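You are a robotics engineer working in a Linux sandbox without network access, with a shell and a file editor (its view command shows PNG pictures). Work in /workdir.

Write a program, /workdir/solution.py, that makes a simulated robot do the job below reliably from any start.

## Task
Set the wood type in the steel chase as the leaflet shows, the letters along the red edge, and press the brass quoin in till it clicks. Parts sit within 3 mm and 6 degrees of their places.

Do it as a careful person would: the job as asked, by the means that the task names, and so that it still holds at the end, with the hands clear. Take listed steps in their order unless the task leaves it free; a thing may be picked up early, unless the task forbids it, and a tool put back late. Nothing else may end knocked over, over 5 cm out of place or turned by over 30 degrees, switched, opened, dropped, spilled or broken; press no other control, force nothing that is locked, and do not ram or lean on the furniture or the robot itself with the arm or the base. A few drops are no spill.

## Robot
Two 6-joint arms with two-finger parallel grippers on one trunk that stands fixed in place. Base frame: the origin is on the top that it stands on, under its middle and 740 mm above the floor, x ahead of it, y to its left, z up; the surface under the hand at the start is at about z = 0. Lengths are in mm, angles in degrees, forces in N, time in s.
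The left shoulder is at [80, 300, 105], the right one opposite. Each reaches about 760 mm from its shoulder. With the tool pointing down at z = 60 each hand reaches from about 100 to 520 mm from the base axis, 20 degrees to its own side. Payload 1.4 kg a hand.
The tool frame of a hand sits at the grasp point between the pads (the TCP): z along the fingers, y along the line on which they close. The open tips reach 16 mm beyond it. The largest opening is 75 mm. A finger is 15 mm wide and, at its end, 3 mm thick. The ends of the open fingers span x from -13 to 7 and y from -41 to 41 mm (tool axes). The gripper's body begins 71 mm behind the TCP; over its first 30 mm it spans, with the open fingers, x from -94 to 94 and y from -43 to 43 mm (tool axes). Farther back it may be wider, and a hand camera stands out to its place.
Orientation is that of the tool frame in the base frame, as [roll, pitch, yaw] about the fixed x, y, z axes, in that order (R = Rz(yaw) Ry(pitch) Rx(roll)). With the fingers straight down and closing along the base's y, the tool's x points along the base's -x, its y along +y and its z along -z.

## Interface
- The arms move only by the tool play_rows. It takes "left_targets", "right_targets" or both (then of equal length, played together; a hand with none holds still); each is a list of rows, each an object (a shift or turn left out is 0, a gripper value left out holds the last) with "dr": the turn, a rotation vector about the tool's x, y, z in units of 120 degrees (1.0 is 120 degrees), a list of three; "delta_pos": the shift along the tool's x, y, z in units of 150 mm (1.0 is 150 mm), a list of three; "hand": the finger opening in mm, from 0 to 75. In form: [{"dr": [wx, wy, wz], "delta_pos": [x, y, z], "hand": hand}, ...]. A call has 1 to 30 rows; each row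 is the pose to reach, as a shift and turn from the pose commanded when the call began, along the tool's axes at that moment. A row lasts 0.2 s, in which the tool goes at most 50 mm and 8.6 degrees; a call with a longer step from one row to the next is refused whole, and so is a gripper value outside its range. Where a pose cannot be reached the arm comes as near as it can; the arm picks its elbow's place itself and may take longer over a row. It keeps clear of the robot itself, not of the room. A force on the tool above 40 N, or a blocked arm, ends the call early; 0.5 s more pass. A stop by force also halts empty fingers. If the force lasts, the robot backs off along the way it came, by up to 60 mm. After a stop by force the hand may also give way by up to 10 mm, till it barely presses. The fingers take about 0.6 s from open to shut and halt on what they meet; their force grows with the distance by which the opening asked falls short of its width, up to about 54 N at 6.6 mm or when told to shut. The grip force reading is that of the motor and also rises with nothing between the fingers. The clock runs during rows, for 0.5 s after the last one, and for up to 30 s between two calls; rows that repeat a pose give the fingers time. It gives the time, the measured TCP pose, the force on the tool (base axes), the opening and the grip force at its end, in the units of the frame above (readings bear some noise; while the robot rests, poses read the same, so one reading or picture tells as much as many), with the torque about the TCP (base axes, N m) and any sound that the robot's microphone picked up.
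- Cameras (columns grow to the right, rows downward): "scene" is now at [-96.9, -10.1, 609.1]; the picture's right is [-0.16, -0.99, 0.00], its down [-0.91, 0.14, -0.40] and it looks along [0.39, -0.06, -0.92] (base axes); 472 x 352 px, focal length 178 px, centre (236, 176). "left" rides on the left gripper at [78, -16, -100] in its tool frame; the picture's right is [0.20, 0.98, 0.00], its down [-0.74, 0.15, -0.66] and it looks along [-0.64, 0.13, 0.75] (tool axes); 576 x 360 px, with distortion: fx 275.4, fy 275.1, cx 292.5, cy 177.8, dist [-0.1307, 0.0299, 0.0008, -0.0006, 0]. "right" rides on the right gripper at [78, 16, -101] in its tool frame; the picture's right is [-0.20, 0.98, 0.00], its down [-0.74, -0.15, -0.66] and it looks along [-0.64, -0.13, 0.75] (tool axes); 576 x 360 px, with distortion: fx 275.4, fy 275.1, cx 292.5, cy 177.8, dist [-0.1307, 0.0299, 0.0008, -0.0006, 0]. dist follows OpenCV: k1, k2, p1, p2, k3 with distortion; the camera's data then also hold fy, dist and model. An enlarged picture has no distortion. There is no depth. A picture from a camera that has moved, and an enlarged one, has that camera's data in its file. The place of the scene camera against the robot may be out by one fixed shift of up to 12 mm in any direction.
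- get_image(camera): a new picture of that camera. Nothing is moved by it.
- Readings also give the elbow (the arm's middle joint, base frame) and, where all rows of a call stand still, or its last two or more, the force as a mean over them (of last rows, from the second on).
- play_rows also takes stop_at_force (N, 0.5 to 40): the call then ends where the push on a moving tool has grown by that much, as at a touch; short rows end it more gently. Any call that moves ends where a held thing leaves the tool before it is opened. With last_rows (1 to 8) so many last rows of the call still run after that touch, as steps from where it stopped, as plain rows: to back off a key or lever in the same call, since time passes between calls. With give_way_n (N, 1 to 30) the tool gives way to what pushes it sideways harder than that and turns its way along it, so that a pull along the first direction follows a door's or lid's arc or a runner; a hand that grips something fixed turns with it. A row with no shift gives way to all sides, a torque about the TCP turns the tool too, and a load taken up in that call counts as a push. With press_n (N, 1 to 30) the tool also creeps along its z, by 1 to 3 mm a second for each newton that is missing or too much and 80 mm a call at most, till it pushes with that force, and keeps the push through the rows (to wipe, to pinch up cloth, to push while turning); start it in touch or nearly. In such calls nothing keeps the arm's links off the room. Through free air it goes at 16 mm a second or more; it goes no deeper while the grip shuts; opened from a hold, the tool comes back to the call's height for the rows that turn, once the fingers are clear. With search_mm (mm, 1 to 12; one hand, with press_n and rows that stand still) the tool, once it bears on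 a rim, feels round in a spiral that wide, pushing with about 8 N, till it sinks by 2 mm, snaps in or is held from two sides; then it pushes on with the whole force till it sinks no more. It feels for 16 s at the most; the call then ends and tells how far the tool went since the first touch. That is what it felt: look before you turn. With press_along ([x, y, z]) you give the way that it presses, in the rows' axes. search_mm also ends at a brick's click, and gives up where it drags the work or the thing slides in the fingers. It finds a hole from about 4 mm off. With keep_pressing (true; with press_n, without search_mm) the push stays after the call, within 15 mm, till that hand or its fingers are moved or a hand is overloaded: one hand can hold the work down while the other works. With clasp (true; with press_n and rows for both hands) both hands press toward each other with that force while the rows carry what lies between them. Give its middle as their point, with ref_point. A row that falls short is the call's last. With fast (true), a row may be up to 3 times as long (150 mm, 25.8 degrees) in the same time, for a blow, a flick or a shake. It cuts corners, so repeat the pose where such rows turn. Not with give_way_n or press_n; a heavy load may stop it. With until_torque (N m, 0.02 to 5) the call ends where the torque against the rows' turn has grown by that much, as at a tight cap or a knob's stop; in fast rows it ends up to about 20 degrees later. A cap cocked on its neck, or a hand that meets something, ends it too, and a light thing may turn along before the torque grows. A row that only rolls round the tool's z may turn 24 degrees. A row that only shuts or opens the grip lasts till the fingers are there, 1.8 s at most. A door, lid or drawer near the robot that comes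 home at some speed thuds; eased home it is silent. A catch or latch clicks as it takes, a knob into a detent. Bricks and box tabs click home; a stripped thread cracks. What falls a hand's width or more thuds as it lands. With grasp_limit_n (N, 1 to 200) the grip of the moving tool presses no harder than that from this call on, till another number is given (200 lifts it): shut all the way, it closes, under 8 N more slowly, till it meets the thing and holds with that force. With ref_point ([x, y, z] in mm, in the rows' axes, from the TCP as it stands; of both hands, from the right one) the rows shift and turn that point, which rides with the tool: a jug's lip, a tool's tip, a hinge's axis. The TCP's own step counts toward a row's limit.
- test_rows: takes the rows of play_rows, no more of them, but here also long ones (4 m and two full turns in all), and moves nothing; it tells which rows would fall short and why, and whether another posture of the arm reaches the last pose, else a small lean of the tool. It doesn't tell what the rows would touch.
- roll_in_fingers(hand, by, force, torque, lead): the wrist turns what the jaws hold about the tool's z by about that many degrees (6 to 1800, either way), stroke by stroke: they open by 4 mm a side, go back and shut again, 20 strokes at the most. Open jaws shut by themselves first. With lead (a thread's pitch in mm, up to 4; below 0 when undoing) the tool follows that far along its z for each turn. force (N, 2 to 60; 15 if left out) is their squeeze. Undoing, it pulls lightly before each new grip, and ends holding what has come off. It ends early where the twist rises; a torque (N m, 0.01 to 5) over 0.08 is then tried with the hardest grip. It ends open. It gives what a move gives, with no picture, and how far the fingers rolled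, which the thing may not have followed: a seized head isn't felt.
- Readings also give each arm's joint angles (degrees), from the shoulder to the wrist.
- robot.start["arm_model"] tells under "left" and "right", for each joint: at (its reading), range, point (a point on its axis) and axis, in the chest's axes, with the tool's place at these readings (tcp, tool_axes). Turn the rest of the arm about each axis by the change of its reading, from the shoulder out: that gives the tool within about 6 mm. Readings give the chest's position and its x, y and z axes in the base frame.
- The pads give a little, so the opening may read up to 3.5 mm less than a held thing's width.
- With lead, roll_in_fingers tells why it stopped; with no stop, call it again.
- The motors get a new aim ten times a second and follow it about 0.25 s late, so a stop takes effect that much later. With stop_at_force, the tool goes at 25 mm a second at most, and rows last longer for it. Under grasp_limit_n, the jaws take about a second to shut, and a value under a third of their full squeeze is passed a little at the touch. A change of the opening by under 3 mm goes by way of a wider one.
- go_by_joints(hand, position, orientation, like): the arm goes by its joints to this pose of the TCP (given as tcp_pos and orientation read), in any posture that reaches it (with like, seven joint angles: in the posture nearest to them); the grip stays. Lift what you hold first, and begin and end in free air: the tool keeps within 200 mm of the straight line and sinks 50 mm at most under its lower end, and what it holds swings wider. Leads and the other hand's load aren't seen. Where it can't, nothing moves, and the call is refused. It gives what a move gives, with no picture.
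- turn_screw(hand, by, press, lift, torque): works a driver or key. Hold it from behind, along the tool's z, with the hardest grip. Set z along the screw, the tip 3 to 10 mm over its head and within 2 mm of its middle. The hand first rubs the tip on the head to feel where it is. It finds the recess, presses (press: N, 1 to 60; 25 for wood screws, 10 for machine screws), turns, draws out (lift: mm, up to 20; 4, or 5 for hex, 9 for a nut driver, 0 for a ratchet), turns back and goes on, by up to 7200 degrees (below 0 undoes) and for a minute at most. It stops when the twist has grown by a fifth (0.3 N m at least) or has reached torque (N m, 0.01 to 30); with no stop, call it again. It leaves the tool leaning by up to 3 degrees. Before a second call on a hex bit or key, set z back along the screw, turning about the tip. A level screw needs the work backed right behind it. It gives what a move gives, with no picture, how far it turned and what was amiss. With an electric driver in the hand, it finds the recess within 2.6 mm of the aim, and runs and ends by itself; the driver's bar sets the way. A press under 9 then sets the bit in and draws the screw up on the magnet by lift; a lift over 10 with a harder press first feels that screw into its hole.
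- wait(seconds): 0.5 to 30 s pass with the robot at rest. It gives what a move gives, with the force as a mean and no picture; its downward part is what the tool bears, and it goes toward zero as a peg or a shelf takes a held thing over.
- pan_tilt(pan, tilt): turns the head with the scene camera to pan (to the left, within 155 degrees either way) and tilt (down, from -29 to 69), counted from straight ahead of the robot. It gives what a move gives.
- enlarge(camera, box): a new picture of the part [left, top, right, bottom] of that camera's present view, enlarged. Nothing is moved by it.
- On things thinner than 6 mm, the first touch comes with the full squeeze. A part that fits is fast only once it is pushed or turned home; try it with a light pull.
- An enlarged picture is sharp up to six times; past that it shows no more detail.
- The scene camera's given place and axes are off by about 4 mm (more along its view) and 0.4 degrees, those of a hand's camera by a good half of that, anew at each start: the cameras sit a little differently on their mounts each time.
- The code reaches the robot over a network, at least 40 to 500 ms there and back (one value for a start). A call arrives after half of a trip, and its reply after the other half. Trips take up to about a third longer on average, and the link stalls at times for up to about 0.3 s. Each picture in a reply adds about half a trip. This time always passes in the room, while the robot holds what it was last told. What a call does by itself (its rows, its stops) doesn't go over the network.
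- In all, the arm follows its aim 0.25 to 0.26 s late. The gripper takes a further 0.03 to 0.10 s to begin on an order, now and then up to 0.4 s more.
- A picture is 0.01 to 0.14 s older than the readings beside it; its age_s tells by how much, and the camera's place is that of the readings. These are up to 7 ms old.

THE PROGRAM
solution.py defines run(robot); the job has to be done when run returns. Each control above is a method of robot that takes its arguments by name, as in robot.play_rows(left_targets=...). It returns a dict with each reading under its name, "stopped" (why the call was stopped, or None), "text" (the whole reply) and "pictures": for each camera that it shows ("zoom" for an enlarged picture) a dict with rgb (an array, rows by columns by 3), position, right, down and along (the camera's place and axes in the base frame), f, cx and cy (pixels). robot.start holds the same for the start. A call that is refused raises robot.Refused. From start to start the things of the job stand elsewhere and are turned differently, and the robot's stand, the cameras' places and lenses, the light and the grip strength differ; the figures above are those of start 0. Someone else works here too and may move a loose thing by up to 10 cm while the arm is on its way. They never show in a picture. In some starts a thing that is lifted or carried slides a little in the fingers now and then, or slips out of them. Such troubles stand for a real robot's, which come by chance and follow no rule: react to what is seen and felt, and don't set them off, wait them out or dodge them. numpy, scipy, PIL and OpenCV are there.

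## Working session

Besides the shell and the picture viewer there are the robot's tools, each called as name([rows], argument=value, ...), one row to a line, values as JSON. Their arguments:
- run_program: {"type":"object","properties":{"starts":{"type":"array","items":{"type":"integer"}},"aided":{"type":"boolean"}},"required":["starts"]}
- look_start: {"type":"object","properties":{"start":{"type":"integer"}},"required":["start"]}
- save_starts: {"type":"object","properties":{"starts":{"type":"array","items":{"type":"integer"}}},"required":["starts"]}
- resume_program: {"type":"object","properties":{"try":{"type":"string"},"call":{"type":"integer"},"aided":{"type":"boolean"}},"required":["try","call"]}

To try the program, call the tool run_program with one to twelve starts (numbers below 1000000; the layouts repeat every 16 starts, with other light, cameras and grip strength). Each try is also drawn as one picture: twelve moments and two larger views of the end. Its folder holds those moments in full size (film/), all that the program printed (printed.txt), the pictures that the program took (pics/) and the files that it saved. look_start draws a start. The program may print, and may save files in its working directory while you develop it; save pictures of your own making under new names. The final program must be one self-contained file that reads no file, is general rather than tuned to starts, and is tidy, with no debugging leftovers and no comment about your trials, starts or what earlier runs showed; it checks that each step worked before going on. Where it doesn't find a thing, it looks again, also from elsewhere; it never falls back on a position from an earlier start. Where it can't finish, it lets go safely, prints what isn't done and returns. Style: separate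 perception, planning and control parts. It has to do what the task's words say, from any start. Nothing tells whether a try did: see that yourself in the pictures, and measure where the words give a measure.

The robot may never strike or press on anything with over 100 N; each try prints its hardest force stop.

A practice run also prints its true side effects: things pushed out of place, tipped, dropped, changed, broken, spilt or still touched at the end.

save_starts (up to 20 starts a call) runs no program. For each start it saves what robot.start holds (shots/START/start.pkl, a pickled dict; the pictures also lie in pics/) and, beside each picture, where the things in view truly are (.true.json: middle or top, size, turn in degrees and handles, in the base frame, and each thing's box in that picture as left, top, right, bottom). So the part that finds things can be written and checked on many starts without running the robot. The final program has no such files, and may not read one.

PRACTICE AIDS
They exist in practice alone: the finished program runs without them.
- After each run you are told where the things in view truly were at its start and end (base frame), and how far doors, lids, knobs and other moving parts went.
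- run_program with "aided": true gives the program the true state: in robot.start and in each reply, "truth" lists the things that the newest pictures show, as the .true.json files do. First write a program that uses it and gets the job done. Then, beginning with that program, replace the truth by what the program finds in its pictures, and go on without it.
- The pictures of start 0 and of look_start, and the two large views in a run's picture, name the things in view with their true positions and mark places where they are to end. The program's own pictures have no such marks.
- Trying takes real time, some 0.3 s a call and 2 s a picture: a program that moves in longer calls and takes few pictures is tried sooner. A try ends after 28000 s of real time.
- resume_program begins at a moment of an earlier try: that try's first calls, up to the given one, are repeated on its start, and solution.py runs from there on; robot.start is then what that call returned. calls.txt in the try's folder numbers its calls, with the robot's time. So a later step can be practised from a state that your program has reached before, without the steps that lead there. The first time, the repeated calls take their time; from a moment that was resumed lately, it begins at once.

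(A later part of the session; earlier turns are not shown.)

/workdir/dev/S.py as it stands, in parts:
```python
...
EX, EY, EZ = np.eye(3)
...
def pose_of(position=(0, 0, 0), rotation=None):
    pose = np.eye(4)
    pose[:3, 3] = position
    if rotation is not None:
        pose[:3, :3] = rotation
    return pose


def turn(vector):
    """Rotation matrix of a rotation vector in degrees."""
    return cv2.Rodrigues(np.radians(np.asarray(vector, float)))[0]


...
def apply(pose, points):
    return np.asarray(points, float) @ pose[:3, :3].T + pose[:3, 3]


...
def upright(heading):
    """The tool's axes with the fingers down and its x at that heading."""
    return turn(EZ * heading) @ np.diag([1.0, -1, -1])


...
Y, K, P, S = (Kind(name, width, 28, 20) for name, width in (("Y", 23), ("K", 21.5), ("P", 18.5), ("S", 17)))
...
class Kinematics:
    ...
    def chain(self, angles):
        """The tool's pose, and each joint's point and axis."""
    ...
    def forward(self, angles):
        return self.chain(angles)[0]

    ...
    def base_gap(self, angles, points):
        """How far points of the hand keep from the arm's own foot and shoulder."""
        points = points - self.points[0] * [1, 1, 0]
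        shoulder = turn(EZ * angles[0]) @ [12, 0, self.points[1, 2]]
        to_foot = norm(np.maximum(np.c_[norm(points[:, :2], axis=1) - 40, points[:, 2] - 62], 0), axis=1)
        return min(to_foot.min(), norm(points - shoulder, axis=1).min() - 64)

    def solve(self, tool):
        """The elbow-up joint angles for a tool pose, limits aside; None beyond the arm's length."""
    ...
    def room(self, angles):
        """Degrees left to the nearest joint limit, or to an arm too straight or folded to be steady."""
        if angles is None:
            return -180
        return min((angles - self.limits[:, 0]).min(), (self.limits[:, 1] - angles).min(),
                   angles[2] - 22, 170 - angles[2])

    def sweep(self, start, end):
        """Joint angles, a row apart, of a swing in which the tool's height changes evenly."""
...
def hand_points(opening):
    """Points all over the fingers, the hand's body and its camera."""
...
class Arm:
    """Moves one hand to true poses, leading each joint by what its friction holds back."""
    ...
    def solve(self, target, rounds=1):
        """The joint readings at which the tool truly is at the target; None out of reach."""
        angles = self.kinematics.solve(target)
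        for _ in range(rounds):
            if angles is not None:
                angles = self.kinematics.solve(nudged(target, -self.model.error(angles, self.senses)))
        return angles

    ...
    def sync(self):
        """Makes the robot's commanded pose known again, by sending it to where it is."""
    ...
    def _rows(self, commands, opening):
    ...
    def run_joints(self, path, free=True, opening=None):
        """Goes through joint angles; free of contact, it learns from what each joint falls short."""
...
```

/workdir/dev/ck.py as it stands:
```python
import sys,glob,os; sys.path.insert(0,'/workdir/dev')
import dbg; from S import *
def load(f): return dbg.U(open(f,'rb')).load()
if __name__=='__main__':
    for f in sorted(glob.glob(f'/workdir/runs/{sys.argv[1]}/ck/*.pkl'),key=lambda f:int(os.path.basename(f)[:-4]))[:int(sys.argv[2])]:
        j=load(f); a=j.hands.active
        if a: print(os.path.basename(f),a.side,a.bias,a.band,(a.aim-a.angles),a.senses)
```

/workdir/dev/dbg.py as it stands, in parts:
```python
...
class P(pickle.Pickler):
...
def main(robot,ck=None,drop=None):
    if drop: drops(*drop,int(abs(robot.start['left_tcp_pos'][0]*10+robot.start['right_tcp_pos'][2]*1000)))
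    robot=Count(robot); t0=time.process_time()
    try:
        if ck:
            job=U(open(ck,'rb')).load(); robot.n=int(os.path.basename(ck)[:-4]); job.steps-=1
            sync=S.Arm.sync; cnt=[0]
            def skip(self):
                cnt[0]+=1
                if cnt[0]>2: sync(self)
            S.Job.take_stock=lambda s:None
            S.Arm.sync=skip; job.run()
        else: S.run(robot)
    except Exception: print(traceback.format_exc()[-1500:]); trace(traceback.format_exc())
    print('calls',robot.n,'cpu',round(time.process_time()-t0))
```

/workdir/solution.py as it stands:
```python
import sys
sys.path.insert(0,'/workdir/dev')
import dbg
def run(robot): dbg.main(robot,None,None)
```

run_program(starts=[39,40,41,42,43,44,45,46,47,49,52,54])

```text
start 39: the program ran to its end; ended at 710 s after 630 calls; force stops 0; side effects: none; picture: runs/021_start39/film.png
truly, at the start (base frame, mm): letter y block middle [169.0, 110.0, 18.0], turned 66.0 degrees; letter k block middle [385.0, 124.0, 18.0], turned 120.0 degrees; letter o block middle [402.0, 338.0, 18.0], turned 105.0 degrees; letter o block middle [327.0, 536.0, 18.0], turned -43.0 degrees; letter p block middle [359.0, 600.0, 17.0], turned -20.0 degrees; letter s block middle [68.0, -162.0, 12.0], turned -99.0 degrees; bat block middle [436.0, 63.0, 18.0], turned 137.0 degrees; word block middle [343.0, 361.0, 18.0], turned -64.0 degrees; pumpkin block middle [214.0, 92.0, 18.0], turned -90.0 degrees; spacing strip middle [444.0, 445.0, 15.0], turned -115.0 degrees; spacing strip middle [226.0, -169.0, 15.0], turned 31.0 degrees; spring quoin middle [379.0, 229.0, 16.0], turned 122.0 degrees; type project board middle [315.0, 195.0, 3.0], turned -90.0 degrees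; type leaflet middle [591.0, 261.0, 133.0], turned -90.0 degrees; steel chase middle [265.0, 195.0, 12.0], turned -90.0 degrees
truly, at the end (base frame, mm): letter y block middle [296.0, 244.0, 21.0], turned -90.0 degrees; letter k block middle [296.0, 222.0, 21.0], turned -90.0 degrees; letter o block middle [296.0, 201.0, 21.0], turned 90.0 degrees; letter o block middle [296.0, 181.0, 21.0], turned 90.0 degrees; letter p block middle [296.0, 162.0, 21.0], turned -90.0 degrees; letter s block middle [296.0, 144.0, 21.0], turned -90.0 degrees; bat block middle [259.0, 238.0, 21.0], turned -90.0 degrees; word block middle [259.0, 193.0, 21.0], turned -90.0 degrees; pumpkin block middle [259.0, 151.0, 21.0], turned -90.0 degrees; spacing strip middle [240.0, 195.0, 18.0], turned 90.0 degrees; spacing strip middle [278.0, 196.0, 18.0], turned 90.0 degrees; spring quoin middle [228.0, 195.0, 19.0], turned 90.0 degrees; steel chase middle [265.0, 195.0, 12.0], turned -90.0 degrees; type project board middle [315.0, 195.0, 3.0], turned -90.0 degrees; type leaflet middle [591.0, 261.0, 133.0], turned -90.0 degrees
Going on after this: the left arm has no free way.
Going on after this: the right arm has no free way.
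Going on after this: the right arm was stopped: out of reach.
Going on after this: the right arm was stopped: out of reach.
Going on after this: the right arm was stopped: out of reach.
Going on after this: the right arm was stopped: out of reach.
Going on after this: the right arm was stopped: out of reach.
Going on after this: the right arm was stopped: out of reach.
Going on after this: the right arm was stopped: out of reach.
Going on after this: the right arm has no free way.
Going on after this: the right arm was stopped: out of reach.
The forme is set, and the quoin has clicked.
calls 630 cpu 60

start 40: the program ran to its end; ended at 983 s after 656 calls; force stops 0; side effects: none; picture: runs/021_start40/film.png
truly, at the start (base frame, mm): letter y block middle [283.0, 72.0, 18.0], turned -97.0 degrees; letter k block middle [191.0, 547.0, 18.0], turned -105.0 degrees; letter o block middle [440.0, 0.0, 18.0], turned 151.0 degrees; letter o block middle [177.0, 219.0, 18.0], turned 81.0 degrees; letter p block middle [377.0, 445.0, 18.0], turned -169.0 degrees; letter s block middle [158.0, 318.0, 16.0], turned 107.0 degrees; bat block middle [146.0, 43.0, 15.0], turned 171.0 degrees; word block middle [373.0, 506.0, 18.0], turned 85.0 degrees; pumpkin block middle [454.0, 56.0, 18.0], turned -145.0 degrees; spacing strip middle [441.0, 424.0, 15.0], turned -103.0 degrees; spacing strip middle [295.0, -136.0, 15.0], turned -19.0 degrees; spring quoin middle [373.0, 242.0, 16.0], turned -76.0 degrees; type project board middle [315.0, 195.0, 3.0], turned -90.0 degrees; type leaflet middle [592.0, 271.0, 133.0], turned -91.0 degrees; steel chase middle [265.0, 195.0, 12.0], turned -90.0 degrees
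truly, at the end (base frame, mm): letter y block middle [296.0, 244.0, 21.0], turned -90.0 degrees; letter k block middle [296.0, 222.0, 21.0], turned -90.0 degrees; letter o block middle [296.0, 181.0, 21.0], turned 90.0 degrees; letter o block middle [296.0, 201.0, 21.0], turned 90.0 degrees; letter p block middle [296.0, 161.0, 21.0], turned -90.0 degrees; letter s block middle [296.0, 144.0, 21.0], turned -90.0 degrees; bat block middle [259.0, 238.0, 21.0], turned -90.0 degrees; word block middle [259.0, 193.0, 21.0], turned -90.0 degrees; pumpkin block middle [259.0, 151.0, 21.0], turned -90.0 degrees; spacing strip middle [278.0, 195.0, 18.0], turned 90.0 degrees; spacing strip middle [240.0, 196.0, 18.0], turned 90.0 degrees; spring quoin middle [228.0, 195.0, 19.0], turned -90.0 degrees; steel chase middle [266.0, 195.0, 12.0], turned -90.0 degrees; type project board middle [315.0, 195.0, 3.0], turned -90.0 degrees; type leaflet middle [592.0, 271.0, 133.0], turned -91.0 degrees
The forme is set, and the quoin has clicked.
calls 656 cpu 61

start 41: the program ran to its end; ended at 1088 s after 677 calls; force stops 0; side effects: none; picture: runs/021_start41/film.png
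truly, at the start (base frame, mm): letter k block middle [386.0, 108.0, 18.0], turned 18.0 degrees; letter o block middle [228.0, -309.0, 18.0], turned -12.0 degrees; letter o block middle [232.0, 210.0, 18.0], turned 151.0 degrees; letter p block middle [321.0, 319.0, 18.0], turned -96.0 degrees; letter s block middle [143.0, -231.0, 9.0], turned -142.0 degrees; bat block middle [393.0, -335.0, 18.0], turned -171.0 degrees; word block middle [217.0, 355.0, 16.0], turned 34.0 degrees; pumpkin block middle [416.0, -163.0, 18.0], turned 106.0 degrees; spacing strip middle [314.0, 208.0, 15.0], turned -36.0 degrees; spacing strip middle [269.0, -216.0, 15.0], turned -154.0 degrees; spring quoin middle [134.0, 203.0, 14.0], turned -3.0 degrees; type project board middle [315.0, -55.0, 3.0], turned -90.0 degrees; steel chase middle [265.0, -55.0, 12.0], turned -90.0 degrees; type leaflet middle [590.0, -54.0, 133.0], turned -92.0 degrees
truly, at the end (base frame, mm): letter y block middle [297.0, -6.0, 21.0], turned -90.0 degrees; letter k block middle [297.0, -28.0, 21.0], turned -90.0 degrees; letter o block middle [297.0, -69.0, 21.0], turned 90.0 degrees; letter o block middle [297.0, -49.0, 21.0], turned 90.0 degrees; letter p block middle [297.0, -88.0, 21.0], turned -90.0 degrees; letter s block middle [297.0, -106.0, 21.0], turned -90.0 degrees; bat block middle [260.0, -12.0, 21.0], turned -90.0 degrees; word block middle [260.0, -57.0, 21.0], turned -90.0 degrees; pumpkin block middle [260.0, -99.0, 21.0], turned -90.0 degrees; spacing strip middle [241.0, -54.0, 18.0], turned -90.0 degrees; spacing strip middle [279.0, -55.0, 18.0], turned -90.0 degrees; spring quoin middle [229.0, -55.0, 19.0], turned -90.0 degrees; steel chase middle [266.0, -55.0, 12.0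], turned -90.0 degrees; type project board middle [315.0, -55.0, 3.0], turned -90.0 degrees
Going on after this: the left arm has no free way.
The forme is set, and the quoin has clicked.
calls 677 cpu 86

start 42: the program ran to its end; ended at 705 s after 659 calls; force stops 0; side effects: none; picture: runs/021_start42/film.png
truly, at the start (base frame, mm): letter y block middle [239.0, -510.0, 18.0], turned 130.0 degrees; letter k block middle [95.0, -14.0, 12.0], turned 25.0 degrees; letter o block middle [328.0, -541.0, 18.0], turned 13.0 degrees; letter o block middle [172.0, 95.0, 18.0], turned -121.0 degrees; letter p block middle [276.0, 72.0, 18.0], turned -106.0 degrees; letter s block middle [446.0, -419.0, 18.0], turned -170.0 degrees; bat block middle [241.0, -578.0, 18.0], turned -38.0 degrees; word block middle [430.0, -128.0, 18.0], turned -104.0 degrees; spacing strip middle [428.0, 73.0, 15.0], turned 134.0 degrees; spacing strip middle [405.0, -226.0, 15.0], turned 179.0 degrees; spring quoin middle [296.0, 150.0, 16.0], turned 167.0 degrees; type project board middle [315.0, -205.0, 3.0], turned -90.0 degrees; steel chase middle [265.0, -205.0, 12.0], turned -90.0 degrees; type leaflet middle [590.0, -216.0, 133.0], turned -92.0 degrees
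truly, at the end (base frame, mm): letter y block middle [296.0, -156.0, 21.0], turned -90.0 degrees; letter k block middle [296.0, -178.0, 21.0], turned -90.0 degrees; letter o block middle [296.0, -219.0, 21.0], turned 90.0 degrees; letter o block middle [296.0, -199.0, 21.0], turned -90.0 degrees; letter p block middle [296.0, -239.0, 21.0], turned -90.0 degrees; letter s block middle [296.0, -257.0, 21.0], turned -90.0 degrees; bat block middle [259.0, -162.0, 21.0], turned -90.0 degrees; word block middle [259.0, -207.0, 21.0], turned -90.0 degrees; pumpkin block middle [259.0, -249.0, 21.0], turned -90.0 degrees; spacing strip middle [239.0, -205.0, 18.0], turned -90.0 degrees; spacing strip middle [278.0, -205.0, 18.0], turned -90.0 degrees; spring quoin middle [228.0, -205.0, 19.0], turned -90.0 degrees; steel chase middle [266.0, -205.0, 12.0], turned -90.0 degrees; type project board middle [315.0, -205.0, 3.0], turned -90.0 degrees; type leaflet middle [590.0, -216.0, 133.0], turned -92.0 degrees
The forme is set, and the quoin has clicked.
calls 659 cpu 56

start 43: the program ran to its end; ended at 822 s after 598 calls; force stops 0; side effects: none; picture: runs/021_start43/film.png
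truly, at the start (base frame, mm): letter y block middle [436.0, -162.0, 18.0], turned -166.0 degrees; letter k block middle [178.0, 23.0, 18.0], turned -37.0 degrees; letter o block middle [450.0, -58.0, 18.0], turned 107.0 degrees; letter o block middle [169.0, -167.0, 18.0], turned 145.0 degrees; letter p block middle [386.0, 128.0, 18.0], turned 155.0 degrees; bat block middle [95.0, -157.0, 12.0], turned 150.0 degrees; word block middle [324.0, 62.0, 18.0], turned 102.0 degrees; pumpkin block middle [312.0, -461.0, 18.0], turned 173.0 degrees; spacing strip middle [336.0, 237.0, 15.0], turned 76.0 degrees; spacing strip middle [357.0, -259.0, 15.0], turned -5.0 degrees; spring quoin middle [169.0, 243.0, 16.0], turned -142.0 degrees; type project board middle [315.0, -105.0, 3.0], turned -90.0 degrees; steel chase middle [265.0, -105.0, 12.0], turned -90.0 degrees; type leaflet middle [592.0, -116.0, 133.0], turned -90.0 degrees
truly, at the end (base frame, mm): letter y block middle [297.0, -56.0, 21.0], turned -90.0 degrees; letter k block middle [297.0, -78.0, 21.0], turned -90.0 degrees; letter o block middle [297.0, -119.0, 21.0], turned 90.0 degrees; letter o block middle [297.0, -99.0, 21.0], turned -90.0 degrees; letter p block middle [297.0, -139.0, 21.0], turned -90.0 degrees; letter s block middle [297.0, -157.0, 21.0], turned -90.0 degrees; bat block middle [260.0, -62.0, 21.0], turned -90.0 degrees; word block middle [260.0, -107.0, 21.0], turned -90.0 degrees; pumpkin block middle [260.0, -149.0, 21.0], turned -90.0 degrees; spacing strip middle [241.0, -105.0, 18.0], turned 90.0 degrees; spacing strip middle [279.0, -105.0, 18.0], turned 90.0 degrees; spring quoin middle [229.0, -105.0, 19.0], turned 90.0 degrees; steel chase middle [266.0, -105.0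, 12.0], turned -90.0 degrees; type project board middle [315.0, -105.0, 3.0], turned -90.0 degrees; type leaflet middle [592.0, -116.0, 133.0], turned -90.0 degrees
Going on after this: the right arm was stopped: out of reach.
The forme is set, and the quoin has clicked.
calls 598 cpu 67

start 44: the program ran to its end; ended at 904 s after 716 calls; force stops 0; side effects: none; picture: runs/021_start44/film.png
truly, at the start (base frame, mm): letter y block middle [168.0, -460.0, 18.0], turned -31.0 degrees; letter k block middle [454.0, -112.0, 18.0], turned 20.0 degrees; letter o block middle [445.0, 24.0, 18.0], turned 118.0 degrees; letter o block middle [319.0, 83.0, 18.0], turned 143.0 degrees; letter p block middle [267.0, 133.0, 18.0], turned -137.0 degrees; letter s block middle [302.0, 17.0, 18.0], turned -146.0 degrees; bat block middle [118.0, -126.0, 12.0], turned 119.0 degrees; word block middle [178.0, 124.0, 18.0], turned -62.0 degrees; pumpkin block middle [405.0, -156.0, 18.0], turned 31.0 degrees; spacing strip middle [236.0, 283.0, 15.0], turned 153.0 degrees; spacing strip middle [297.0, -405.0, 15.0], turned -127.0 degrees; spring quoin middle [387.0, 106.0, 16.0], turned 83.0 degrees; type project board middle [315.0, -105.0, 3.0], turned -90.0 degrees; steel chase middle [265.0, -105.0, 12.0], turned -90.0 degrees; type leaflet middle [596.0, -95.0, 133.0], turned -90.0 degrees
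truly, at the end (base frame, mm): letter y block middle [297.0, -56.0, 21.0], turned -90.0 degrees; letter k block middle [297.0, -78.0, 21.0], turned -90.0 degrees; letter o block middle [297.0, -120.0, 21.0], turned -90.0 degrees; letter o block middle [297.0, -99.0, 21.0], turned -90.0 degrees; letter p block middle [297.0, -139.0, 21.0], turned -90.0 degrees; letter s block middle [297.0, -157.0, 21.0], turned -90.0 degrees; bat block middle [260.0, -63.0, 21.0], turned -90.0 degrees; word block middle [260.0, -107.0, 21.0], turned -90.0 degrees; pumpkin block middle [259.0, -149.0, 21.0], turned -90.0 degrees; spacing strip middle [240.0, -105.0, 18.0], turned 90.0 degrees; spacing strip middle [279.0, -105.0, 18.0], turned -90.0 degrees; spring quoin middle [229.0, -105.0, 19.0], turned -90.0 degrees; steel chase middle [266.0, -105.0, 12.0], turned -90.0 degrees; type project board middle [315.0, -105.0, 3.0], turned -90.0 degrees
/workdir/dev/S.py:464: RuntimeWarning: Mean of empty slice.
  if last < 30 or finger[last - 20].sum() > 75 or is_blue(sample(view.tones, pixels))[last + 5:].mean() < 0.9:
  ret = ret.dtype.type(ret / rcount)
The forme is set, and the quoin has clicked.
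calls 716 cpu 55

start 45: the program did not end by itself; ended at 16 s after 20 calls; force stops 0; side effects: none; picture: runs/021_start45/film.png
truly, at the start (base frame, mm): letter y block middle [125.0, 36.0, 12.0], turned 179.0 degrees; letter k block middle [219.0, 166.0, 18.0], turned 106.0 degrees; letter o block middle [210.0, -276.0, 18.0], turned -107.0 degrees; letter o block middle [372.0, 230.0, 18.0], turned 150.0 degrees; letter p block middle [363.0, 44.0, 18.0], turned 170.0 degrees; letter s block middle [436.0, -154.0, 18.0], turned -147.0 degrees; bat block middle [434.0, 20.0, 18.0], turned -110.0 degrees; word block middle [436.0, 90.0, 18.0], turned 44.0 degrees; pumpkin block middle [39.0, -136.0, 12.0], turned -156.0 degrees; spacing strip middle [31.0, 152.0, 9.0], turned 94.0 degrees; spacing strip middle [313.0, -311.0, 15.0], turned -48.0 degrees; spring quoin middle [284.0, 277.0, 16.0], turned 100.0 degrees; type project board middle [315.0, -5.0, 3.0], turned -90.0 degrees; steel chase middle [265.0, -5.0, 12.0], turned -90.0 degrees; type leaflet middle [592.0, 1.0, 133.0], turned -89.0 degrees
truly, at the end (base frame, mm): letter y block middle [125.0, 36.0, 12.0], turned 179.0 degrees; letter k block middle [219.0, 166.0, 18.0], turned 106.0 degrees; letter o block middle [210.0, -276.0, 18.0], turned -107.0 degrees; letter o block middle [372.0, 230.0, 18.0], turned 150.0 degrees; letter p block middle [363.0, 44.0, 18.0], turned 170.0 degrees; letter s block middle [436.0, -154.0, 18.0], turned -147.0 degrees; bat block middle [434.0, 20.0, 18.0], turned -110.0 degrees; word block middle [436.0, 90.0, 18.0], turned 44.0 degrees; pumpkin block middle [39.0, -136.0, 12.0], turned -156.0 degrees; spacing strip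 middle [31.0, 152.0, 9.0], turned 94.0 degrees; spacing strip middle [313.0, -311.0, 15.0], turned -48.0 degrees; spring quoin middle [284.0, 277.0, 16.0], turned 100.0 degrees; steel chase middle [265.0, -5.0, 12.0], turned -90.0 degrees; type project board middle [315.0, -5.0, 3.0], turned -90.0 degrees; type leaflet middle [592.0, 1.0, 133.0], turned -89.0 degrees

start 46: the program ran to its end; ended at 696 s after 644 calls; force stops 0; side effects: none; picture: runs/021_start46/film.png
truly, at the start (base frame, mm): letter y block middle [207.0, -341.0, 18.0], turned 55.0 degrees; letter k block middle [152.0, -207.0, 15.0], turned -149.0 degrees; letter o block middle [452.0, -186.0, 18.0], turned -5.0 degrees; letter o block middle [172.0, -10.0, 18.0], turned -47.0 degrees; letter p block middle [411.0, -183.0, 18.0], turned -35.0 degrees; letter s block middle [274.0, -558.0, 18.0], turned 151.0 degrees; bat block middle [342.0, -517.0, 18.0], turned 70.0 degrees; word block middle [177.0, 68.0, 18.0], turned -79.0 degrees; pumpkin block middle [202.0, -547.0, 18.0], turned 147.0 degrees; spacing strip middle [347.0, 66.0, 15.0], turned 135.0 degrees; spacing strip middle [370.0, -195.0, 15.0], turned -93.0 degrees; spring quoin middle [298.0, 217.0, 14.0], turned -72.0 degrees; type project board middle [315.0, -205.0, 3.0], turned -90.0 degrees; steel chase middle [265.0, -205.0, 12.0], turned -90.0 degrees; type leaflet middle [587.0, -209.0, 133.0], turned -89.0 degrees
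truly, at the end (base frame, mm): letter y block middle [297.0, -156.0, 21.0], turned -90.0 degrees; letter k block middle [297.0, -179.0, 21.0], turned -90.0 degrees; letter o block middle [297.0, -199.0, 21.0], turned 90.0 degrees; letter o block middle [297.0, -220.0, 21.0], turned -90.0 degrees; letter p block middle [297.0, -239.0, 21.0], turned -90.0 degrees; letter s block middle [297.0, -257.0, 21.0], turned -90.0 degrees; bat block middle [260.0, -163.0, 21.0], turned -90.0 degrees; word block middle [260.0, -208.0, 21.0], turned -90.0 degrees; pumpkin block middle [260.0, -250.0, 21.0], turned -90.0 degrees; spacing strip middle [241.0, -205.0, 18.0], turned 90.0 degrees; spacing strip middle [279.0, -206.0, 18.0], turned -90.0 degrees; spring quoin middle [229.0, -205.0, 19.0], turned 90.0 degrees; steel chase middle [266.0, -205.0, 12.0], turned -90.0 degrees; type project board middle [315.0, -205.0, 3.0], turned -90.0 degrees; type leaflet middle [587.0, -209.0, 133.0], turned -89.0 degrees
The forme is set, and the quoin has clicked.
calls 644 cpu 50

start 47: the program did not end by itself; ended at 13 s after 25 calls; force stops 0; side effects: none; picture: runs/021_start47/film.png
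truly, at the start (base frame, mm): letter y block middle [293.0, -303.0, 18.0], turned 64.0 degrees; letter k block middle [160.0, 166.0, 17.0], turned -41.0 degrees; letter o block middle [267.0, 106.0, 18.0], turned 4.0 degrees; letter o block middle [422.0, 91.0, 18.0], turned 81.0 degrees; letter p block middle [256.0, 380.0, 18.0], turned 132.0 degrees; letter s block middle [419.0, 33.0, 18.0], turned -45.0 degrees; bat block middle [131.0, 12.0, 12.0], turned -128.0 degrees; word block middle [169.0, 285.0, 18.0], turned 174.0 degrees; pumpkin block middle [125.0, -143.0, 12.0], turned -144.0 degrees; spacing strip middle [329.0, 267.0, 15.0], turned 98.0 degrees; spacing strip middle [256.0, -167.0, 15.0], turned 71.0 degrees; spring quoin middle [400.0, 228.0, 16.0], turned -87.0 degrees; type project board middle [315.0, -5.0, 3.0], turned -90.0 degrees; type leaflet middle [592.0, 20.0, 133.0], turned -89.0 degrees; steel chase middle [265.0, -5.0, 12.0], turned -90.0 degrees
truly, at the end (base frame, mm): letter y block middle [293.0, -303.0, 18.0], turned 64.0 degrees; letter k block middle [160.0, 166.0, 17.0], turned -41.0 degrees; letter o block middle [267.0, 106.0, 18.0], turned 4.0 degrees; letter o block middle [422.0, 91.0, 18.0], turned 81.0 degrees; letter p block middle [256.0, 380.0, 18.0], turned 132.0 degrees; letter s block middle [419.0, 33.0, 18.0], turned -45.0 degrees; bat block middle [131.0, 12.0, 12.0], turned -128.0 degrees; word block middle [169.0, 285.0, 18.0], turned 174.0 degrees; pumpkin block middle [125.0, -143.0, 12.0], turned -144.0 degrees; spacing strip middle [329.0, 267.0, 15.0], turned 98.0 degrees; spacing strip middle [256.0, -167.0, 15.0], turned 71.0 degrees; spring quoin middle [400.0, 228.0, 16.0], turned -87.0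 degrees; steel chase middle [265.0, -5.0, 12.0], turned -90.0 degrees; type project board middle [315.0, -5.0, 3.0], turned -90.0 degrees; type leaflet middle [592.0, 20.0, 133.0], turned -89.0 degrees

start 49: the program ran to its end; ended at 599 s after 585 calls; force stops 0; side effects: none; picture: runs/021_start49/film.png
truly, at the start (base frame, mm): letter y block middle [249.0, -539.0, 18.0], turned 99.0 degrees; letter k block middle [148.0, -66.0, 14.0], turned -154.0 degrees; letter o block middle [383.0, -344.0, 18.0], turned 9.0 degrees; letter o block middle [358.0, -141.0, 18.0], turned -159.0 degrees; letter p block middle [432.0, -221.0, 18.0], turned -84.0 degrees; letter s block middle [433.0, -163.0, 18.0], turned -175.0 degrees; bat block middle [171.0, -480.0, 18.0], turned -148.0 degrees; word block middle [196.0, 183.0, 18.0], turned -168.0 degrees; pumpkin block middle [332.0, -400.0, 18.0], turned -91.0 degrees; spacing strip middle [421.0, -24.0, 15.0], turned -54.0 degrees; spacing strip middle [409.0, -456.0, 15.0], turned 43.0 degrees; spring quoin middle [157.0, 65.0, 14.0], turned -73.0 degrees; type project board middle [315.0, -205.0, 3.0], turned -90.0 degrees; type leaflet middle [592.0, -245.0, 133.0], turned -90.0 degrees; steel chase middle [265.0, -205.0, 12.0], turned -90.0 degrees
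truly, at the end (base frame, mm): letter y block middle [296.0, -156.0, 21.0], turned -90.0 degrees; letter k block middle [296.0, -178.0, 21.0], turned -90.0 degrees; letter o block middle [296.0, -219.0, 21.0], turned 90.0 degrees; letter o block middle [296.0, -199.0, 21.0], turned -90.0 degrees; letter p block middle [296.0, -239.0, 21.0], turned -90.0 degrees; letter s block middle [296.0, -257.0, 21.0], turned -90.0 degrees; bat block middle [259.0, -162.0, 21.0], turned -90.0 degrees; word block middle [259.0, -207.0, 21.0], turned -90.0 degrees; pumpkin block middle [259.0, -249.0, 21.0], turned -90.0 degrees; spacing strip middle [278.0, -205.0, 18.0], turned -90.0 degrees; spacing strip middle [240.0, -204.0, 18.0], turned 90.0 degrees; spring quoin middle [228.0, -205.0, 19.0], turned -90.0 degrees; steel chase middle [265.0, -205.0, 12.0], turned -90.0 degrees; type project board middle [315.0, -205.0, 3.0], turned -90.0 degrees; type leaflet middle [592.0, -245.0, 133.0], turned -90.0 degrees
The forme is set, and the quoin has clicked.
calls 585 cpu 54

start 52: the program ran to its end; ended at 925 s after 542 calls; force stops 0; side effects: none; picture: runs/021_start52/film.png
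truly, at the start (base frame, mm): letter y block middle [169.0, 238.0, 18.0], turned 28.0 degrees; letter k block middle [451.0, -35.0, 18.0], turned 105.0 degrees; letter o block middle [152.0, 106.0, 15.0], turned 80.0 degrees; letter p block middle [348.0, 303.0, 18.0], turned -113.0 degrees; letter s block middle [432.0, 96.0, 18.0], turned 1.0 degrees; bat block middle [318.0, -166.0, 18.0], turned -4.0 degrees; word block middle [419.0, 330.0, 18.0], turned -133.0 degrees; pumpkin block middle [171.0, -229.0, 18.0], turned 14.0 degrees; spacing strip middle [308.0, 493.0, 15.0], turned -110.0 degrees; spacing strip middle [366.0, 113.0, 15.0], turned -114.0 degrees; spring quoin middle [364.0, 452.0, 16.0], turned 94.0 degrees; type project board middle [315.0, 95.0, 3.0], turned -90.0 degrees; steel chase middle [265.0, 95.0, 12.0], turned -90.0 degrees; type leaflet middle [590.0, 86.0, 133.0], turned -92.0 degrees
truly, at the end (base frame, mm): letter y block middle [296.0, 144.0, 21.0], turned -90.0 degrees; letter k block middle [296.0, 122.0, 21.0], turned -90.0 degrees; letter o block middle [296.0, 101.0, 21.0], turned 90.0 degrees; letter o block middle [296.0, 81.0, 21.0], turned 90.0 degrees; letter p block middle [296.0, 62.0, 21.0], turned -90.0 degrees; letter s block middle [296.0, 44.0, 21.0], turned -90.0 degrees; bat block middle [259.0, 138.0, 21.0], turned -90.0 degrees; word block middle [259.0, 93.0, 21.0], turned -90.0 degrees; pumpkin block middle [259.0, 50.0, 21.0], turned -90.0 degrees; spacing strip middle [240.0, 96.0, 18.0], turned 90.0 degrees; spacing strip middle [278.0, 95.0, 18.0], turned -90.0 degrees; spring quoin middle [228.0, 95.0, 19.0], turned -90.0 degrees; steel chase middle [265.0, 95.0, 12.0], turned -90.0 degrees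; type project board middle [315.0, 95.0, 3.0], turned -90.0 degrees
The forme is set, and the quoin has clicked.
calls 542 cpu 55

start 54: the program did not end by itself; ended at 51 s after 47 calls; force stops 0; side effects: none; picture: runs/021_start54/film.png
truly, at the start (base frame, mm): letter k block middle [188.0, 2.0, 18.0], turned 90.0 degrees; letter o block middle [449.0, -88.0, 18.0], turned -151.0 degrees; letter p block middle [398.0, -215.0, 18.0], turned 9.0 degrees; letter s block middle [317.0, -423.0, 18.0], turned -96.0 degrees; bat block middle [402.0, -375.0, 18.0], turned 41.0 degrees; word block middle [307.0, 306.0, 16.0], turned 44.0 degrees; pumpkin block middle [157.0, -297.0, 16.0], turned -146.0 degrees; spacing strip middle [190.0, 154.0, 15.0], turned 179.0 degrees; spacing strip middle [376.0, -276.0, 15.0], turned -172.0 degrees; spring quoin middle [183.0, 234.0, 16.0], turned -15.0 degrees; type project board middle [315.0, -105.0, 3.0], turned -90.0 degrees; steel chase middle [265.0, -105.0, 12.0], turned -90.0 degrees; type leaflet middle [588.0, -92.0, 133.0], turned -88.0 degrees
truly, at the end (base frame, mm): letter y block middle [225.0, -466.0, 18.0], turned 84.0 degrees; letter k block middle [188.0, 2.0, 18.0], turned 90.0 degrees; letter o block middle [449.0, -88.0, 18.0], turned -151.0 degrees; letter p block middle [398.0, -215.0, 18.0], turned 9.0 degrees; letter s block middle [317.0, -423.0, 18.0], turned -96.0 degrees; bat block middle [402.0, -375.0, 18.0], turned 41.0 degrees; word block middle [307.0, 306.0, 16.0], turned 44.0 degrees; pumpkin block middle [157.0, -297.0, 16.0], turned -146.0 degrees; spacing strip middle [190.0, 154.0, 15.0], turned 179.0 degrees; spacing strip middle [376.0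, -276.0, 15.0], turned -172.0 degrees; spring quoin middle [183.0, 234.0, 16.0], turned -15.0 degrees; steel chase middle [265.0, -105.0, 12.0], turned -90.0 degrees; type project board middle [315.0, -105.0, 3.0], turned -90.0 degrees; type leaflet middle [588.0, -92.0, 133.0], turned -88.0 degrees
```

```bash
cd /workdir; free -m; cat /sys/fs/cgroup/memory.max /sys/fs/cgroup/memory.events /sys/fs/cgroup/memory.peak 2>/dev/null; dmesg 2>/dev/null | tail -5; for s in 45 47 54; do echo == $s; ls runs/021_start$s; cat runs/021_start$s/printed.txt; tail -n 4 runs/021_start$s/trace.txt; tail -n 2 runs/021_start$s/calls.txt; done; df -h /workdir | tail -1; du -sh runs
```

```text
               total        used        free      shared  buff/cache   available
Mem:            3984         315        3713          13         159        3669
Swap:              0           0           0
== 45
calls.txt
film
film.png
pics
printed.txt
solution.py
19 14.8 s enlarge
20 15.3 s enlarge
== 47
calls.txt
film
film.png
pics
printed.txt
solution.py
24 12.2 s enlarge
25 12.4 s enlarge
== 54
calls.txt
dbg
film
film.png
pics
printed.txt
solution.py
trace.txt
[25] seed [294. 282.  20.] 0.67 S 0.4 [297. 295.  16.] 0 
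[25] seed [144. 226.  20.] 0.2 word 0.17 [151. 238.  19.] 87 
[25] seed [ 86. 113.  20.] 0.19 P 0.28 [ 92. 112.  10.] 0 
[25] survey 20 ['O', 'bat', 'word'] #1
46 50.0 s enlarge
47 50.6 s enlarge
/dev/vda        252G  5.7G   76G   7% /
3.9G	runstail: cannot open 'runs/021_start45/trace.txt' for reading: No such file or directory
tail: cannot open 'runs/021_start47/trace.txt' for reading: No such file or directory
```

```bash
cd /workdir; for s in 39 40 41 42 43 44 46 49 52; do echo == $s; grep -E "STOP|TROUBLE|deeper|NOT LOC|fingers .* None" runs/021_start$s/trace.txt | cut -c1-260 | head -30; done
```

```text
== 39
[88] TROUBLE the left arm has no free way 
[269] TROUBLE the right arm has no free way 
[271] STOP None ["right hand out of reach, approached as far as the arm can: row 11 (row 11: the arm would meet the robot's body; short by 9.0 mm and 3.0 degrees)"] 29.2 [  78. -151.   77.] 
[272] TROUBLE the right arm was stopped: out of reach 
[274] STOP None ["right hand out of reach, approached as far as the arm can: row 13 (row 13: the arm would meet the robot's body; short by 2.0 mm and 5.0 degrees)"] 29.2 [  59. -188.   74.] 
[275] TROUBLE the right arm was stopped: out of reach 
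[277] STOP None ["right hand out of reach, approached as far as the arm can: row 1 (row 1: the arm would meet the robot's body; short by 3.0 mm and 4.0 degrees)"] 29.2 [  59. -188.   74.] 
[278] TROUBLE the right arm was stopped: out of reach 
[280] STOP None ["right hand out of reach, approached as far as the arm can: row 1 (row 1: the arm would meet the robot's body; short by 4.0 mm and 3.0 degrees)"] 29.2 [  59. -188.   74.] 
[281] TROUBLE the right arm was stopped: out of reach 
[283] STOP None ["right hand out of reach, approached as far as the arm can: row 1 (row 1: the arm would meet the robot's body; short by 4.0 mm and 3.0 degrees)"] 29.2 [  59. -188.   74.] 
[284] TROUBLE the right arm was stopped: out of reach 
[286] STOP None ["right hand out of reach, approached as far as the arm can: row 4 (row 4: the arm would meet the robot's body; short by 1.0 mm and 8.0 degrees)"] 29.2 [  60. -188.   75.] 
[287] TROUBLE the right arm was stopped: out of reach 
[289] STOP None ["right hand out of reach, approached as far as the arm can: row 7 (row 7: the arm would meet the robot's body; short by 1.0 mm and 5.0 degrees)"] 29.2 [  61. -189.   74.] 
[290] TROUBLE the right arm was stopped: out of reach 
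[291] TROUBLE the right arm has no free way 
[293] STOP None ["right hand out of reach, approached as far as the arm can: row 1 (row 1: the arm would meet the robot's body; short by 3.0 mm and 3.0 degrees)"] 29.2 [  61. -189.   74.] 
[294] TROUBLE the right arm was stopped: out of reach 
[318] look right NOT LOCATED 
== 40
== 41
[57] fingers right None 
[94] deeper 6.8 [-0.5  0.9  7.8] 
[95] deeper 6.3 [-1.3  2.2 10. ] 
[114] TROUBLE the left arm has no free way 
[624] deeper 3.9 [ 0.3 -0.1 -0.2] 
== 42
== 43
[97] deeper 7.4 [-0.7  1.6  9.7] 
[98] deeper 7.2 [ 0.4  0.  11.6] 
[301] STOP None ["right hand out of reach, approached as far as the arm can: row 20 (row 20: the arm would meet the robot's body; short by 5.0 mm and 4.0 degrees)"] 41.6 [ 115. -163.   73.] 
[302] TROUBLE the right arm was stopped: out of reach 
[306] look right NOT LOCATED 
== 44
[117] fingers left None 
[120] fingers left None 
== 46
[373] deeper 7.8 [-1.4  2.3 13.7] 
[374] deeper 7.6 [-0.2  1.6 15.6] 
[383] deeper 7.9 [-1.5  1.  11.8] 
[384] deeper 7.6 [-1.7  1.  16. ] 
[568] deeper 4.5 [ 0.4  0.4 12.2] 
[569] deeper 4.4 [ 0.   0.2 16.2] 
== 49
[175] look right NOT LOCATED 
== 52
```

```bash
cd /workdir && awk -F'[][]' '$2>=80 && $2<=135' runs/021_start41/trace.txt | cut -c1-160; echo; awk -F'[][]' '$2>=355 && $2<=400' runs/021_start46/trace.txt | cut -c1-160
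```

```text
[82] look right (array([-0.7, -0.2,  0.4]), True) 
[83] inspect Y 0.92 [ 0.   1.1  0.   0.  -0.   0.3] #6
[85]    settle 0 [-0.9  0.2 -0.4  0.2 -0.   0.1] 
[86]    settle 0 [-0.6  0.3 -0.7  0.   0.2  0.2] 
[87] gripped 26.9 28 54.8 
[90] look right (array([-0.2,  0.4,  0.1]), True) 
[90] chase 0.61 [ 0.31 -0.11  0.    0.    0.    0.18] #7
[91] fit_held 0.87 [-0.   0.1  0.5] across -0.2 swing -0.2 
[91] held Y 0.87 26.9 #8
[92]    settle 0 [ 0.4  0.3  0.7 -0.1  0.1 -0.2] 
[93]    settle 0 [-0.5  0.4  1.6  0.1 -0.1  0.2] 
[94] deeper 6.8 [-0.5  0.9  7.8] 
[95] deeper 6.3 [-1.3  2.2 10. ] 
[96] down [-0.7 -1.8 -0.8  0.3  0.5  0.2] [-0.7  1.4  5.7] 
[100] look right (array([ 0.3,  0.1, -0.4]), True) 
[100] chase 0.6 [ 0.15 -0.05  0.    0.    0.    0.05] #9
[101]    flat/raised 0.9 0.91 [ 0.1  0.2  0.7  1.7 -0.7 -0.1] 
[101] check Y 0.9 [ 0.5 -0.2  0.   0.   0.1 -0. ] #10
[101] step 0 Y 0.2 0 
[101] step 1 K None 0 
[101] == move K [386. 105.  16.] left set 2.4 lean 0 
[105] fingers left [ 4.2  1.6 -4. ] 
[106] look left (array([-13.4,  -9.7,  -8.8]), np.True_) 
[108] look left (array([ 0.1,  2.3, -2.8]), np.True_) 
[109] inspect K 0.93 [-0.2  0.   0.   0.  -0.   0.3] #11
[111]    settle 0 [-0.5 -0.   1.   0.1  0.   0.1] 
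[112]    settle 0 [-0.  -0.1 -0.1  0.   0.   0.3] 
[113] gripped 26.8 28 54.8 
[114] TROUBLE the left arm has no free way 
[118] look left (array([ 0.1, -0.4,  1. ]), True) 
[119] fit_held 0.91 [ 0.4 -0.2 -3. ] across 1.4 swing -2.2 
[119] held K 0.91 26.8 #12
[121]    settle 1 [-0.5  0.1 -1.1  0.2 -0.  -0.1] 
[125] step 1 K None 0 
[125] == move K [243. 101.  16.] right set 3.1 lean 0 
[129] look right (array([ 0.1, -0.4, -0. ]), True) 
[130] inspect K 0.0 [ 0.5  2.8 -0.  -0.   0.   0. ] #13
[130] rival K 0.0 [-15.6  16.1   0.   -0.   -0.   22.9] #14
[132] look right (array([0.9, 0.7, 0.3]), True) 
[133] scan [250. 100.   6.] 1 ['K', 'P'] #15

[356] look right (array([ 0.2,  0.7, -0.3]), True) 
[357] inspect S 0.91 [-0.7  0.1  0.  -0.  -0.   0.2] #49
[357]    S misfit 0.126 0.045 
[357] step 5 S None 0 
[357] == move S [ 268. -553.   16.] right set 1.9 lean 0 
[359] look right (array([ 0.1, -0.4,  0.3]), True) 
[360] inspect S 0.93 [ 0.1  0.1 -0.   0.   0.   0.3] #50
[360]    S misfit 0.048 0.118 
[362]    settle 0 [ 0.1  0.5  1.2 -0.1 -0.3 -0.1] 
[364]    settle 1 [-0.7 -0.1  0.2  0.   0.3 -0.1] 
[365] gripped 26.8 28 49.4 
[368] look right (array([-0. ,  0.3,  0. ]), True) 
[368] chase 0.72 [-0.21  0.05  0.    0.   -0.    0.  ] #51
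[369] fit_held 0.9 [-0.7 -0.1 -1. ] across 1.2 swing -0.5 
[369] held S 0.9 26.8 #52
[371]    settle 1 [-0.8 -0.1 -0.9 -0.2  0.2  0.2] 
[372]    settle 0 [-0.   0.6  0.7 -0.  -0.1  0.2] 
[373] deeper 7.8 [-1.4  2.3 13.7] 
[374] deeper 7.6 [-0.2  1.6 15.6] 
[375] down [-1.5  4.1  7.5  1.1 -0.3 -0.1] [-2.6  1.7 18.3] 
[379] look right (array([0.2, 0.2, 0.1]), True) 
[379] chase 0.72 [ 0.15 -0.07  0.   -0.   -0.    0.07] #53
[380] fit_held 0.91 [-0.7 -0.1 -1.1] across 1.2 swing -0.6 
[380] held S 0.91 26.8 #54
[381]    settle 0 [ 0.1  0.1 -0.1 -0.2  0.   0.4] 
[382]    settle 0 [-0.2  0.5 -0.1  0.1  0.   0. ] 
[383] deeper 7.9 [-1.5  1.  11.8] 
[384] deeper 7.6 [-1.7  1.  16. ] 
[385] down [-1.1  3.3  7.5  1.3 -0.2 -0.1] [-2.8  1.3 18.5] 
[389] look right (array([-0.2, -0. , -0.1]), True) 
[389] chase 0.71 [ 0.07 -0.11  0.    0.   -0.   -0.07] #55
[390] fit_held 0.91 [-0.6 -0.1 -1.1] across 1.2 swing -0.6 
[390] held S 0.91 26.8 #56
[391]    settle 0 [-0.2 -0.1  0.7  0.1  0.1 -0.1] 
[394]    settle 2 [ 0.5 -0.  -1.   0.   0.1 -0.1] 
[395] down [-1.2 -0.7 -0.8 -0.4 -0.1  0. ] [-0.2  0.9  4.7] 
[399] look right (array([ 0. , -0.4,  0.1]), True) 
[399] chase 0.71 [ 0.1   0.08  0.   -0.    0.    0.07] #57
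[400]    flat/raised 0.93 0.93 [ 0.  -0.4  0.5 -0.3 -0.3 -0.1] 
[400] check S 0.93 [-0.1 -0.   0.   0.1 -0.  -0.1] #58
[400] step 5 S 0.0 0 
[400] step 6 strip None 0 
[400] == move strip [ 364. -190.   15.] right set 1.8 lean 0 
```

```bash
cd /workdir; ls runs/021_start39 runs/021_start39/ck | head -80 | tr '\n' ' '; echo; grep -n -A14 -m2 "would meet" runs/021_start39/replies.txt | cut -c1-200 | head -50; awk -F'[][]' '$2>=70 && $2<=100' runs/021_start39/trace.txt | cut -c1-160
```

```text
runs/021_start39: calls.txt ck dbg film film.png pics printed.txt solution.py trace.txt  runs/021_start39/ck: 108.pkl 134.pkl 152.pkl 175.pkl 199.pkl 223.pkl 243.pkl 264.pkl 270.pkl 273.pkl 276.pkl 279.pkl 282.pkl 285.pkl 288.pkl 291.pkl 292.pkl 295.pkl 316.pkl 336.pkl 359.pkl 380.pkl 398.pkl 428.pkl 443.pkl 464.pkl 487.pkl 496.pkl 518.pkl 532.pkl 554.pkl 565.pkl 589.pkl 599.pkl 621.pkl 629.pkl 84.pkl 89.pkl 
[84] rejudge Y 0.55 0 -> word 0.75 [350. 361.  16.] 0 
[84] rejudge Y 0.9 0 -> Y 0.9 [176. 110.  16.] 0 
[84] rejudge P 0.63 90 -> O 0.85 [409. 337.  16.] 0 
[84] seed [438. 422.  20.] 0.87 strip 0.69 [451. 444.  15.] 0 
[84] survey 25 ['P'] #3
[84] step 0 Y None 0 
[84] == move Y [176. 110.  16.] left set 5.0 lean 0 
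[87] fingers left [ 1.7 -1.  -1.8] 
[88] look left (array([ 8.9,  0. , -1. ]), np.True_) 
[88] TROUBLE the left arm has no free way 
[89] step 0 Y None 0 
[89] == move Y [176. 110.  16.] left [232.  -6.  16.] 6.3 lean 0 
[91] look left (array([ 0.5,  1.3, -1.8]), np.True_) 
[92] inspect Y 0.93 [ 0.1 -0.1  0.1 -0.4 -0.6  0.1] #4
[94]    settle 0 [-0.4 -0.1 -0.5  0.2 -0.3  0.1] 
[97]    settle 2 [-0.4  0.5  0.2  0.   0.1  0.1] 
[98] gripped 21.8 23.0 54.4 grep: runs/021_start39/replies.txt: No such file or directory
```

```bash
cd /workdir/dev && cat > t33.py <<'E'
from ck import *
for run,ns in (('021_start39',(273,276,288,291,295)),('021_start43',(303,))):
  for n in ns:
    fs=sorted(glob.glob(f'/workdir/runs/{run}/ck/*.pkl'),key=lambda f:abs(int(os.path.basename(f)[:-4])-n))
    j=load(fs[0]); a=j.hands.active; K=a.kinematics; ang=a.angles; T=K.forward(ang)
    hp=hand_points(round(a.opening)); P=apply(T,hp)
    g=[K.base_gap(ang,P[i:i+1]) for i in range(len(P))]; i=np.argmin(g)
    print(run,n,ang,T[:3,3],'x',T[:3,0],'z',T[:3,2],'gap',round(g[i],1),hp[i],P[i])
    tool,pts,ax=K.chain(ang); print('    pts',pts.round().tolist())
j=load('/workdir/runs/021_start39/ck/89.pkl'); a=j.hands.active
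print(a.angles,a.pose)
E
python3 t33.py; sed -n 1,12p /workdir/runs/021_start39/calls.txt; cat /workdir/shots/0/start.pkl >/dev/null; python3 - <<'E'
import pickle
s=pickle.load(open('/workdir/shots/0/start.pkl','rb')); print(s['arm_model']['right'])
E
```

```text
021_start39 273 [ 65.41 -25.15 135.25  69.62  88.36  67.53] [  78.08 -151.3    77.  ] x [-1.    0.04  0.02] z [-0.02  0.02 -1.  ] gap 36.5 [  6.8 -38.5 -46. ] [  70.96 -190.28  122.55]
    pts [[60.0, -300.0, 64.0], [68.0, -282.0, 105.0], [21.0, -384.0, 344.0], [126.0, -156.0, 316.0], [142.0, -120.0, 242.0], [125.0, -155.0, 207.0]]
021_start39 276 [ 88.64 -20.35 134.01  72.13  94.27  21.66] [  58.78 -188.31   73.5 ] x [-0.39 -0.92  0.07] z [ 0.07 -0.1  -0.99] gap 10.2 [ 88. -22. -92.] [  38.04 -268.13  172.94]
    pts [[60.0, -300.0, 64.0], [60.0, -280.0, 105.0], [58.0, -372.0, 353.0], [64.0, -123.0, 309.0], [65.0, -92.0, 232.0], [66.0, -135.0, 201.0]]
021_start39 288 [ 92.87 -18.86 133.19  72.42  95.92  15.6 ] [  59.68 -187.61   74.59] x [-0.22 -0.97  0.09] z [ 0.11 -0.11 -0.99] gap 10.2 [ 88. -22. -92.] [  51.74 -267.45  175.86]
    pts [[60.0, -300.0, 64.0], [59.0, -280.0, 105.0], [63.0, -365.0, 355.0], [51.0, -118.0, 309.0], [49.0, -87.0, 231.0], [55.0, -130.0, 200.0]]
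021_start39 291 [ 73.86 -15.04 132.75  74.4   86.09  24.77] [  61.18 -188.8    74.21] x [-0.65 -0.73  0.22] z [-0.12 -0.18 -0.98] gap 18.0 [  6.8  -30.98 -28.  ] [  83.57 -209.06  103.85]
    pts [[60.0, -300.0, 64.0], [65.0, -281.0, 105.0], [46.0, -347.0, 360.0], [114.0, -111.0, 299.0], [121.0, -89.0, 219.0], [106.0, -133.0, 192.0]]
021_start39 295 [ 73.93 -15.04 132.72  74.41  86.08  24.84] [  60.98 -188.7    74.31] x [-0.65 -0.73  0.22] z [-0.12 -0.18 -0.98] gap 18.0 [  6.8  -30.98 -28.  ] [  83.37 -208.96  103.95]
    pts [[60.0, -300.0, 64.0], [65.0, -281.0, 105.0], [46.0, -347.0, 360.0], [114.0, -111.0, 299.0], [121.0, -89.0, 219.0], [106.0, -133.0, 193.0]]
021_start43 303 [ 54.82 -24.39 134.99  70.67  92.77  74.  ] [ 114.9  -162.79   73.5 ] x [-0.94  0.33 -0.04] z [ 0.03 -0.05 -1.  ] gap 30.1 [  0.55 -45.   -46.  ] [  98.39 -202.97  120.98]
    pts [[60.0, -300.0, 64.0], [71.0, -284.0, 105.0], [9.0, -373.0, 345.0], [153.0, -168.0, 315.0], [175.0, -137.0, 240.0], [153.0, -171.0, 206.0]]
[49.8  23.92 83.18 72.89 89.4   0.71] [[ -0.65   0.76   0.01 284.98]
 [  0.76   0.65   0.03  46.68]
 [  0.02   0.02  -1.    89.49]
 [  0.     0.     0.     1.  ]]
1 0.8 s go_by_joints
2 1.5 s go_by_joints
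3 3.7 s play_rows
4 5.8 s play_rows
5 5.9 s get_image
6 6.0 s enlarge
7 6.0 s enlarge
8 6.1 s enlarge
9 6.2 s enlarge
10 6.3 s enlarge
11 6.3 s enlarge
12 6.4 s enlarge
{'at': [0.54, 25.42, 0.0, 73.72, 81.8, 89.53, 0.5], 'range': [[-148.0, 173.0], [-88.0, 118.0], [0.0, 0.0], [2.0, 175.0], [-88.0, 88.0], [2.0, 178.0], [-118.0, 118.0]], 'point': [[60.0, -300.0, -40.9], [80.0, -299.8, 0.0], [80.0, -299.8, 0.0], [193.3, -298.7, 238.5], [444.7, -296.3, 258.8], [483.0, -296.0, 184.2], [442.9, -296.1, 149.5]], 'axis': [[0.0, 0.0, 1.0], [-0.0094, 1.0, 0.0], [0.0, 0.0, 0.0], [-0.0094, 1.0, 0.0], [-0.0094, 1.0, 0.0], [-0.9998, -0.0094, 0.0164], [-0.0165, 0.0081, -0.9998]], 'slides': [False, False, False, False, False, False, False], 'tcp': [396.8, -295.1, 19.3], 'tool_axes': [[-0.9999, -0.0007, 0.0165], [-0.0005, 1.0, 0.0081], [-0.0165, 0.0081, -0.9998]]}
```

```bash
cd /workdir && cat > dev/exp_self.py <<'E'
from S import *
import pickle
def run(robot):
    side='right'; arm=Arm(robot,side); arm.sync(); K=arm.kinematics
    rng=np.random.default_rng(int(abs(robot.start['left_tcp_pos'][0]*10))); out=[]
    base=K.points[0]*[1,1,0]
    arm.run_joints(K.sweep(arm.angles,K.solve(pose_of(base+[260,60,100],upright(195)))))
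    while len(out)<450:
        h=rng.uniform(-30,110); z=rng.uniform(12,140); psi=rng.uniform(-110,110)
        way=turn(EZ*h)@EX; lean=turn(turn(EZ*rng.uniform(0,360))@EX*rng.choice([0,10,20,30,40]))
        R=lean@upright(180+h+psi)
        poses=[pose_of(base+way*r+EZ*z,R) for r in [270]+list(np.arange(238,64,-6))]
        A=[K.solve(p) for p in poses]
        ok=[K.room(a)>-15 and a is not None and min((a-K.limits[:,0]).min(),(K.limits[:,1]-a).min())>1 for a in A]+[False]
        n=ok.index(False)
        if n<15: continue
        try: t=robot.test_rows(**arm._rows(poses[:n],float(rng.choice([20,40,75]))))['text']
        except robot.Refused as e: t='REF '+str(e)
        out.append((np.array(A[:n]),t))
    pickle.dump((robot.start['arm_model'],out),open('self.pkl','wb'))
    print(out[0][1][:600])
E
printf "import sys\nsys.path.insert(0,'/workdir/dev')\nfrom exp_self import run\n" > solution.py
```

```text
(no output)
```

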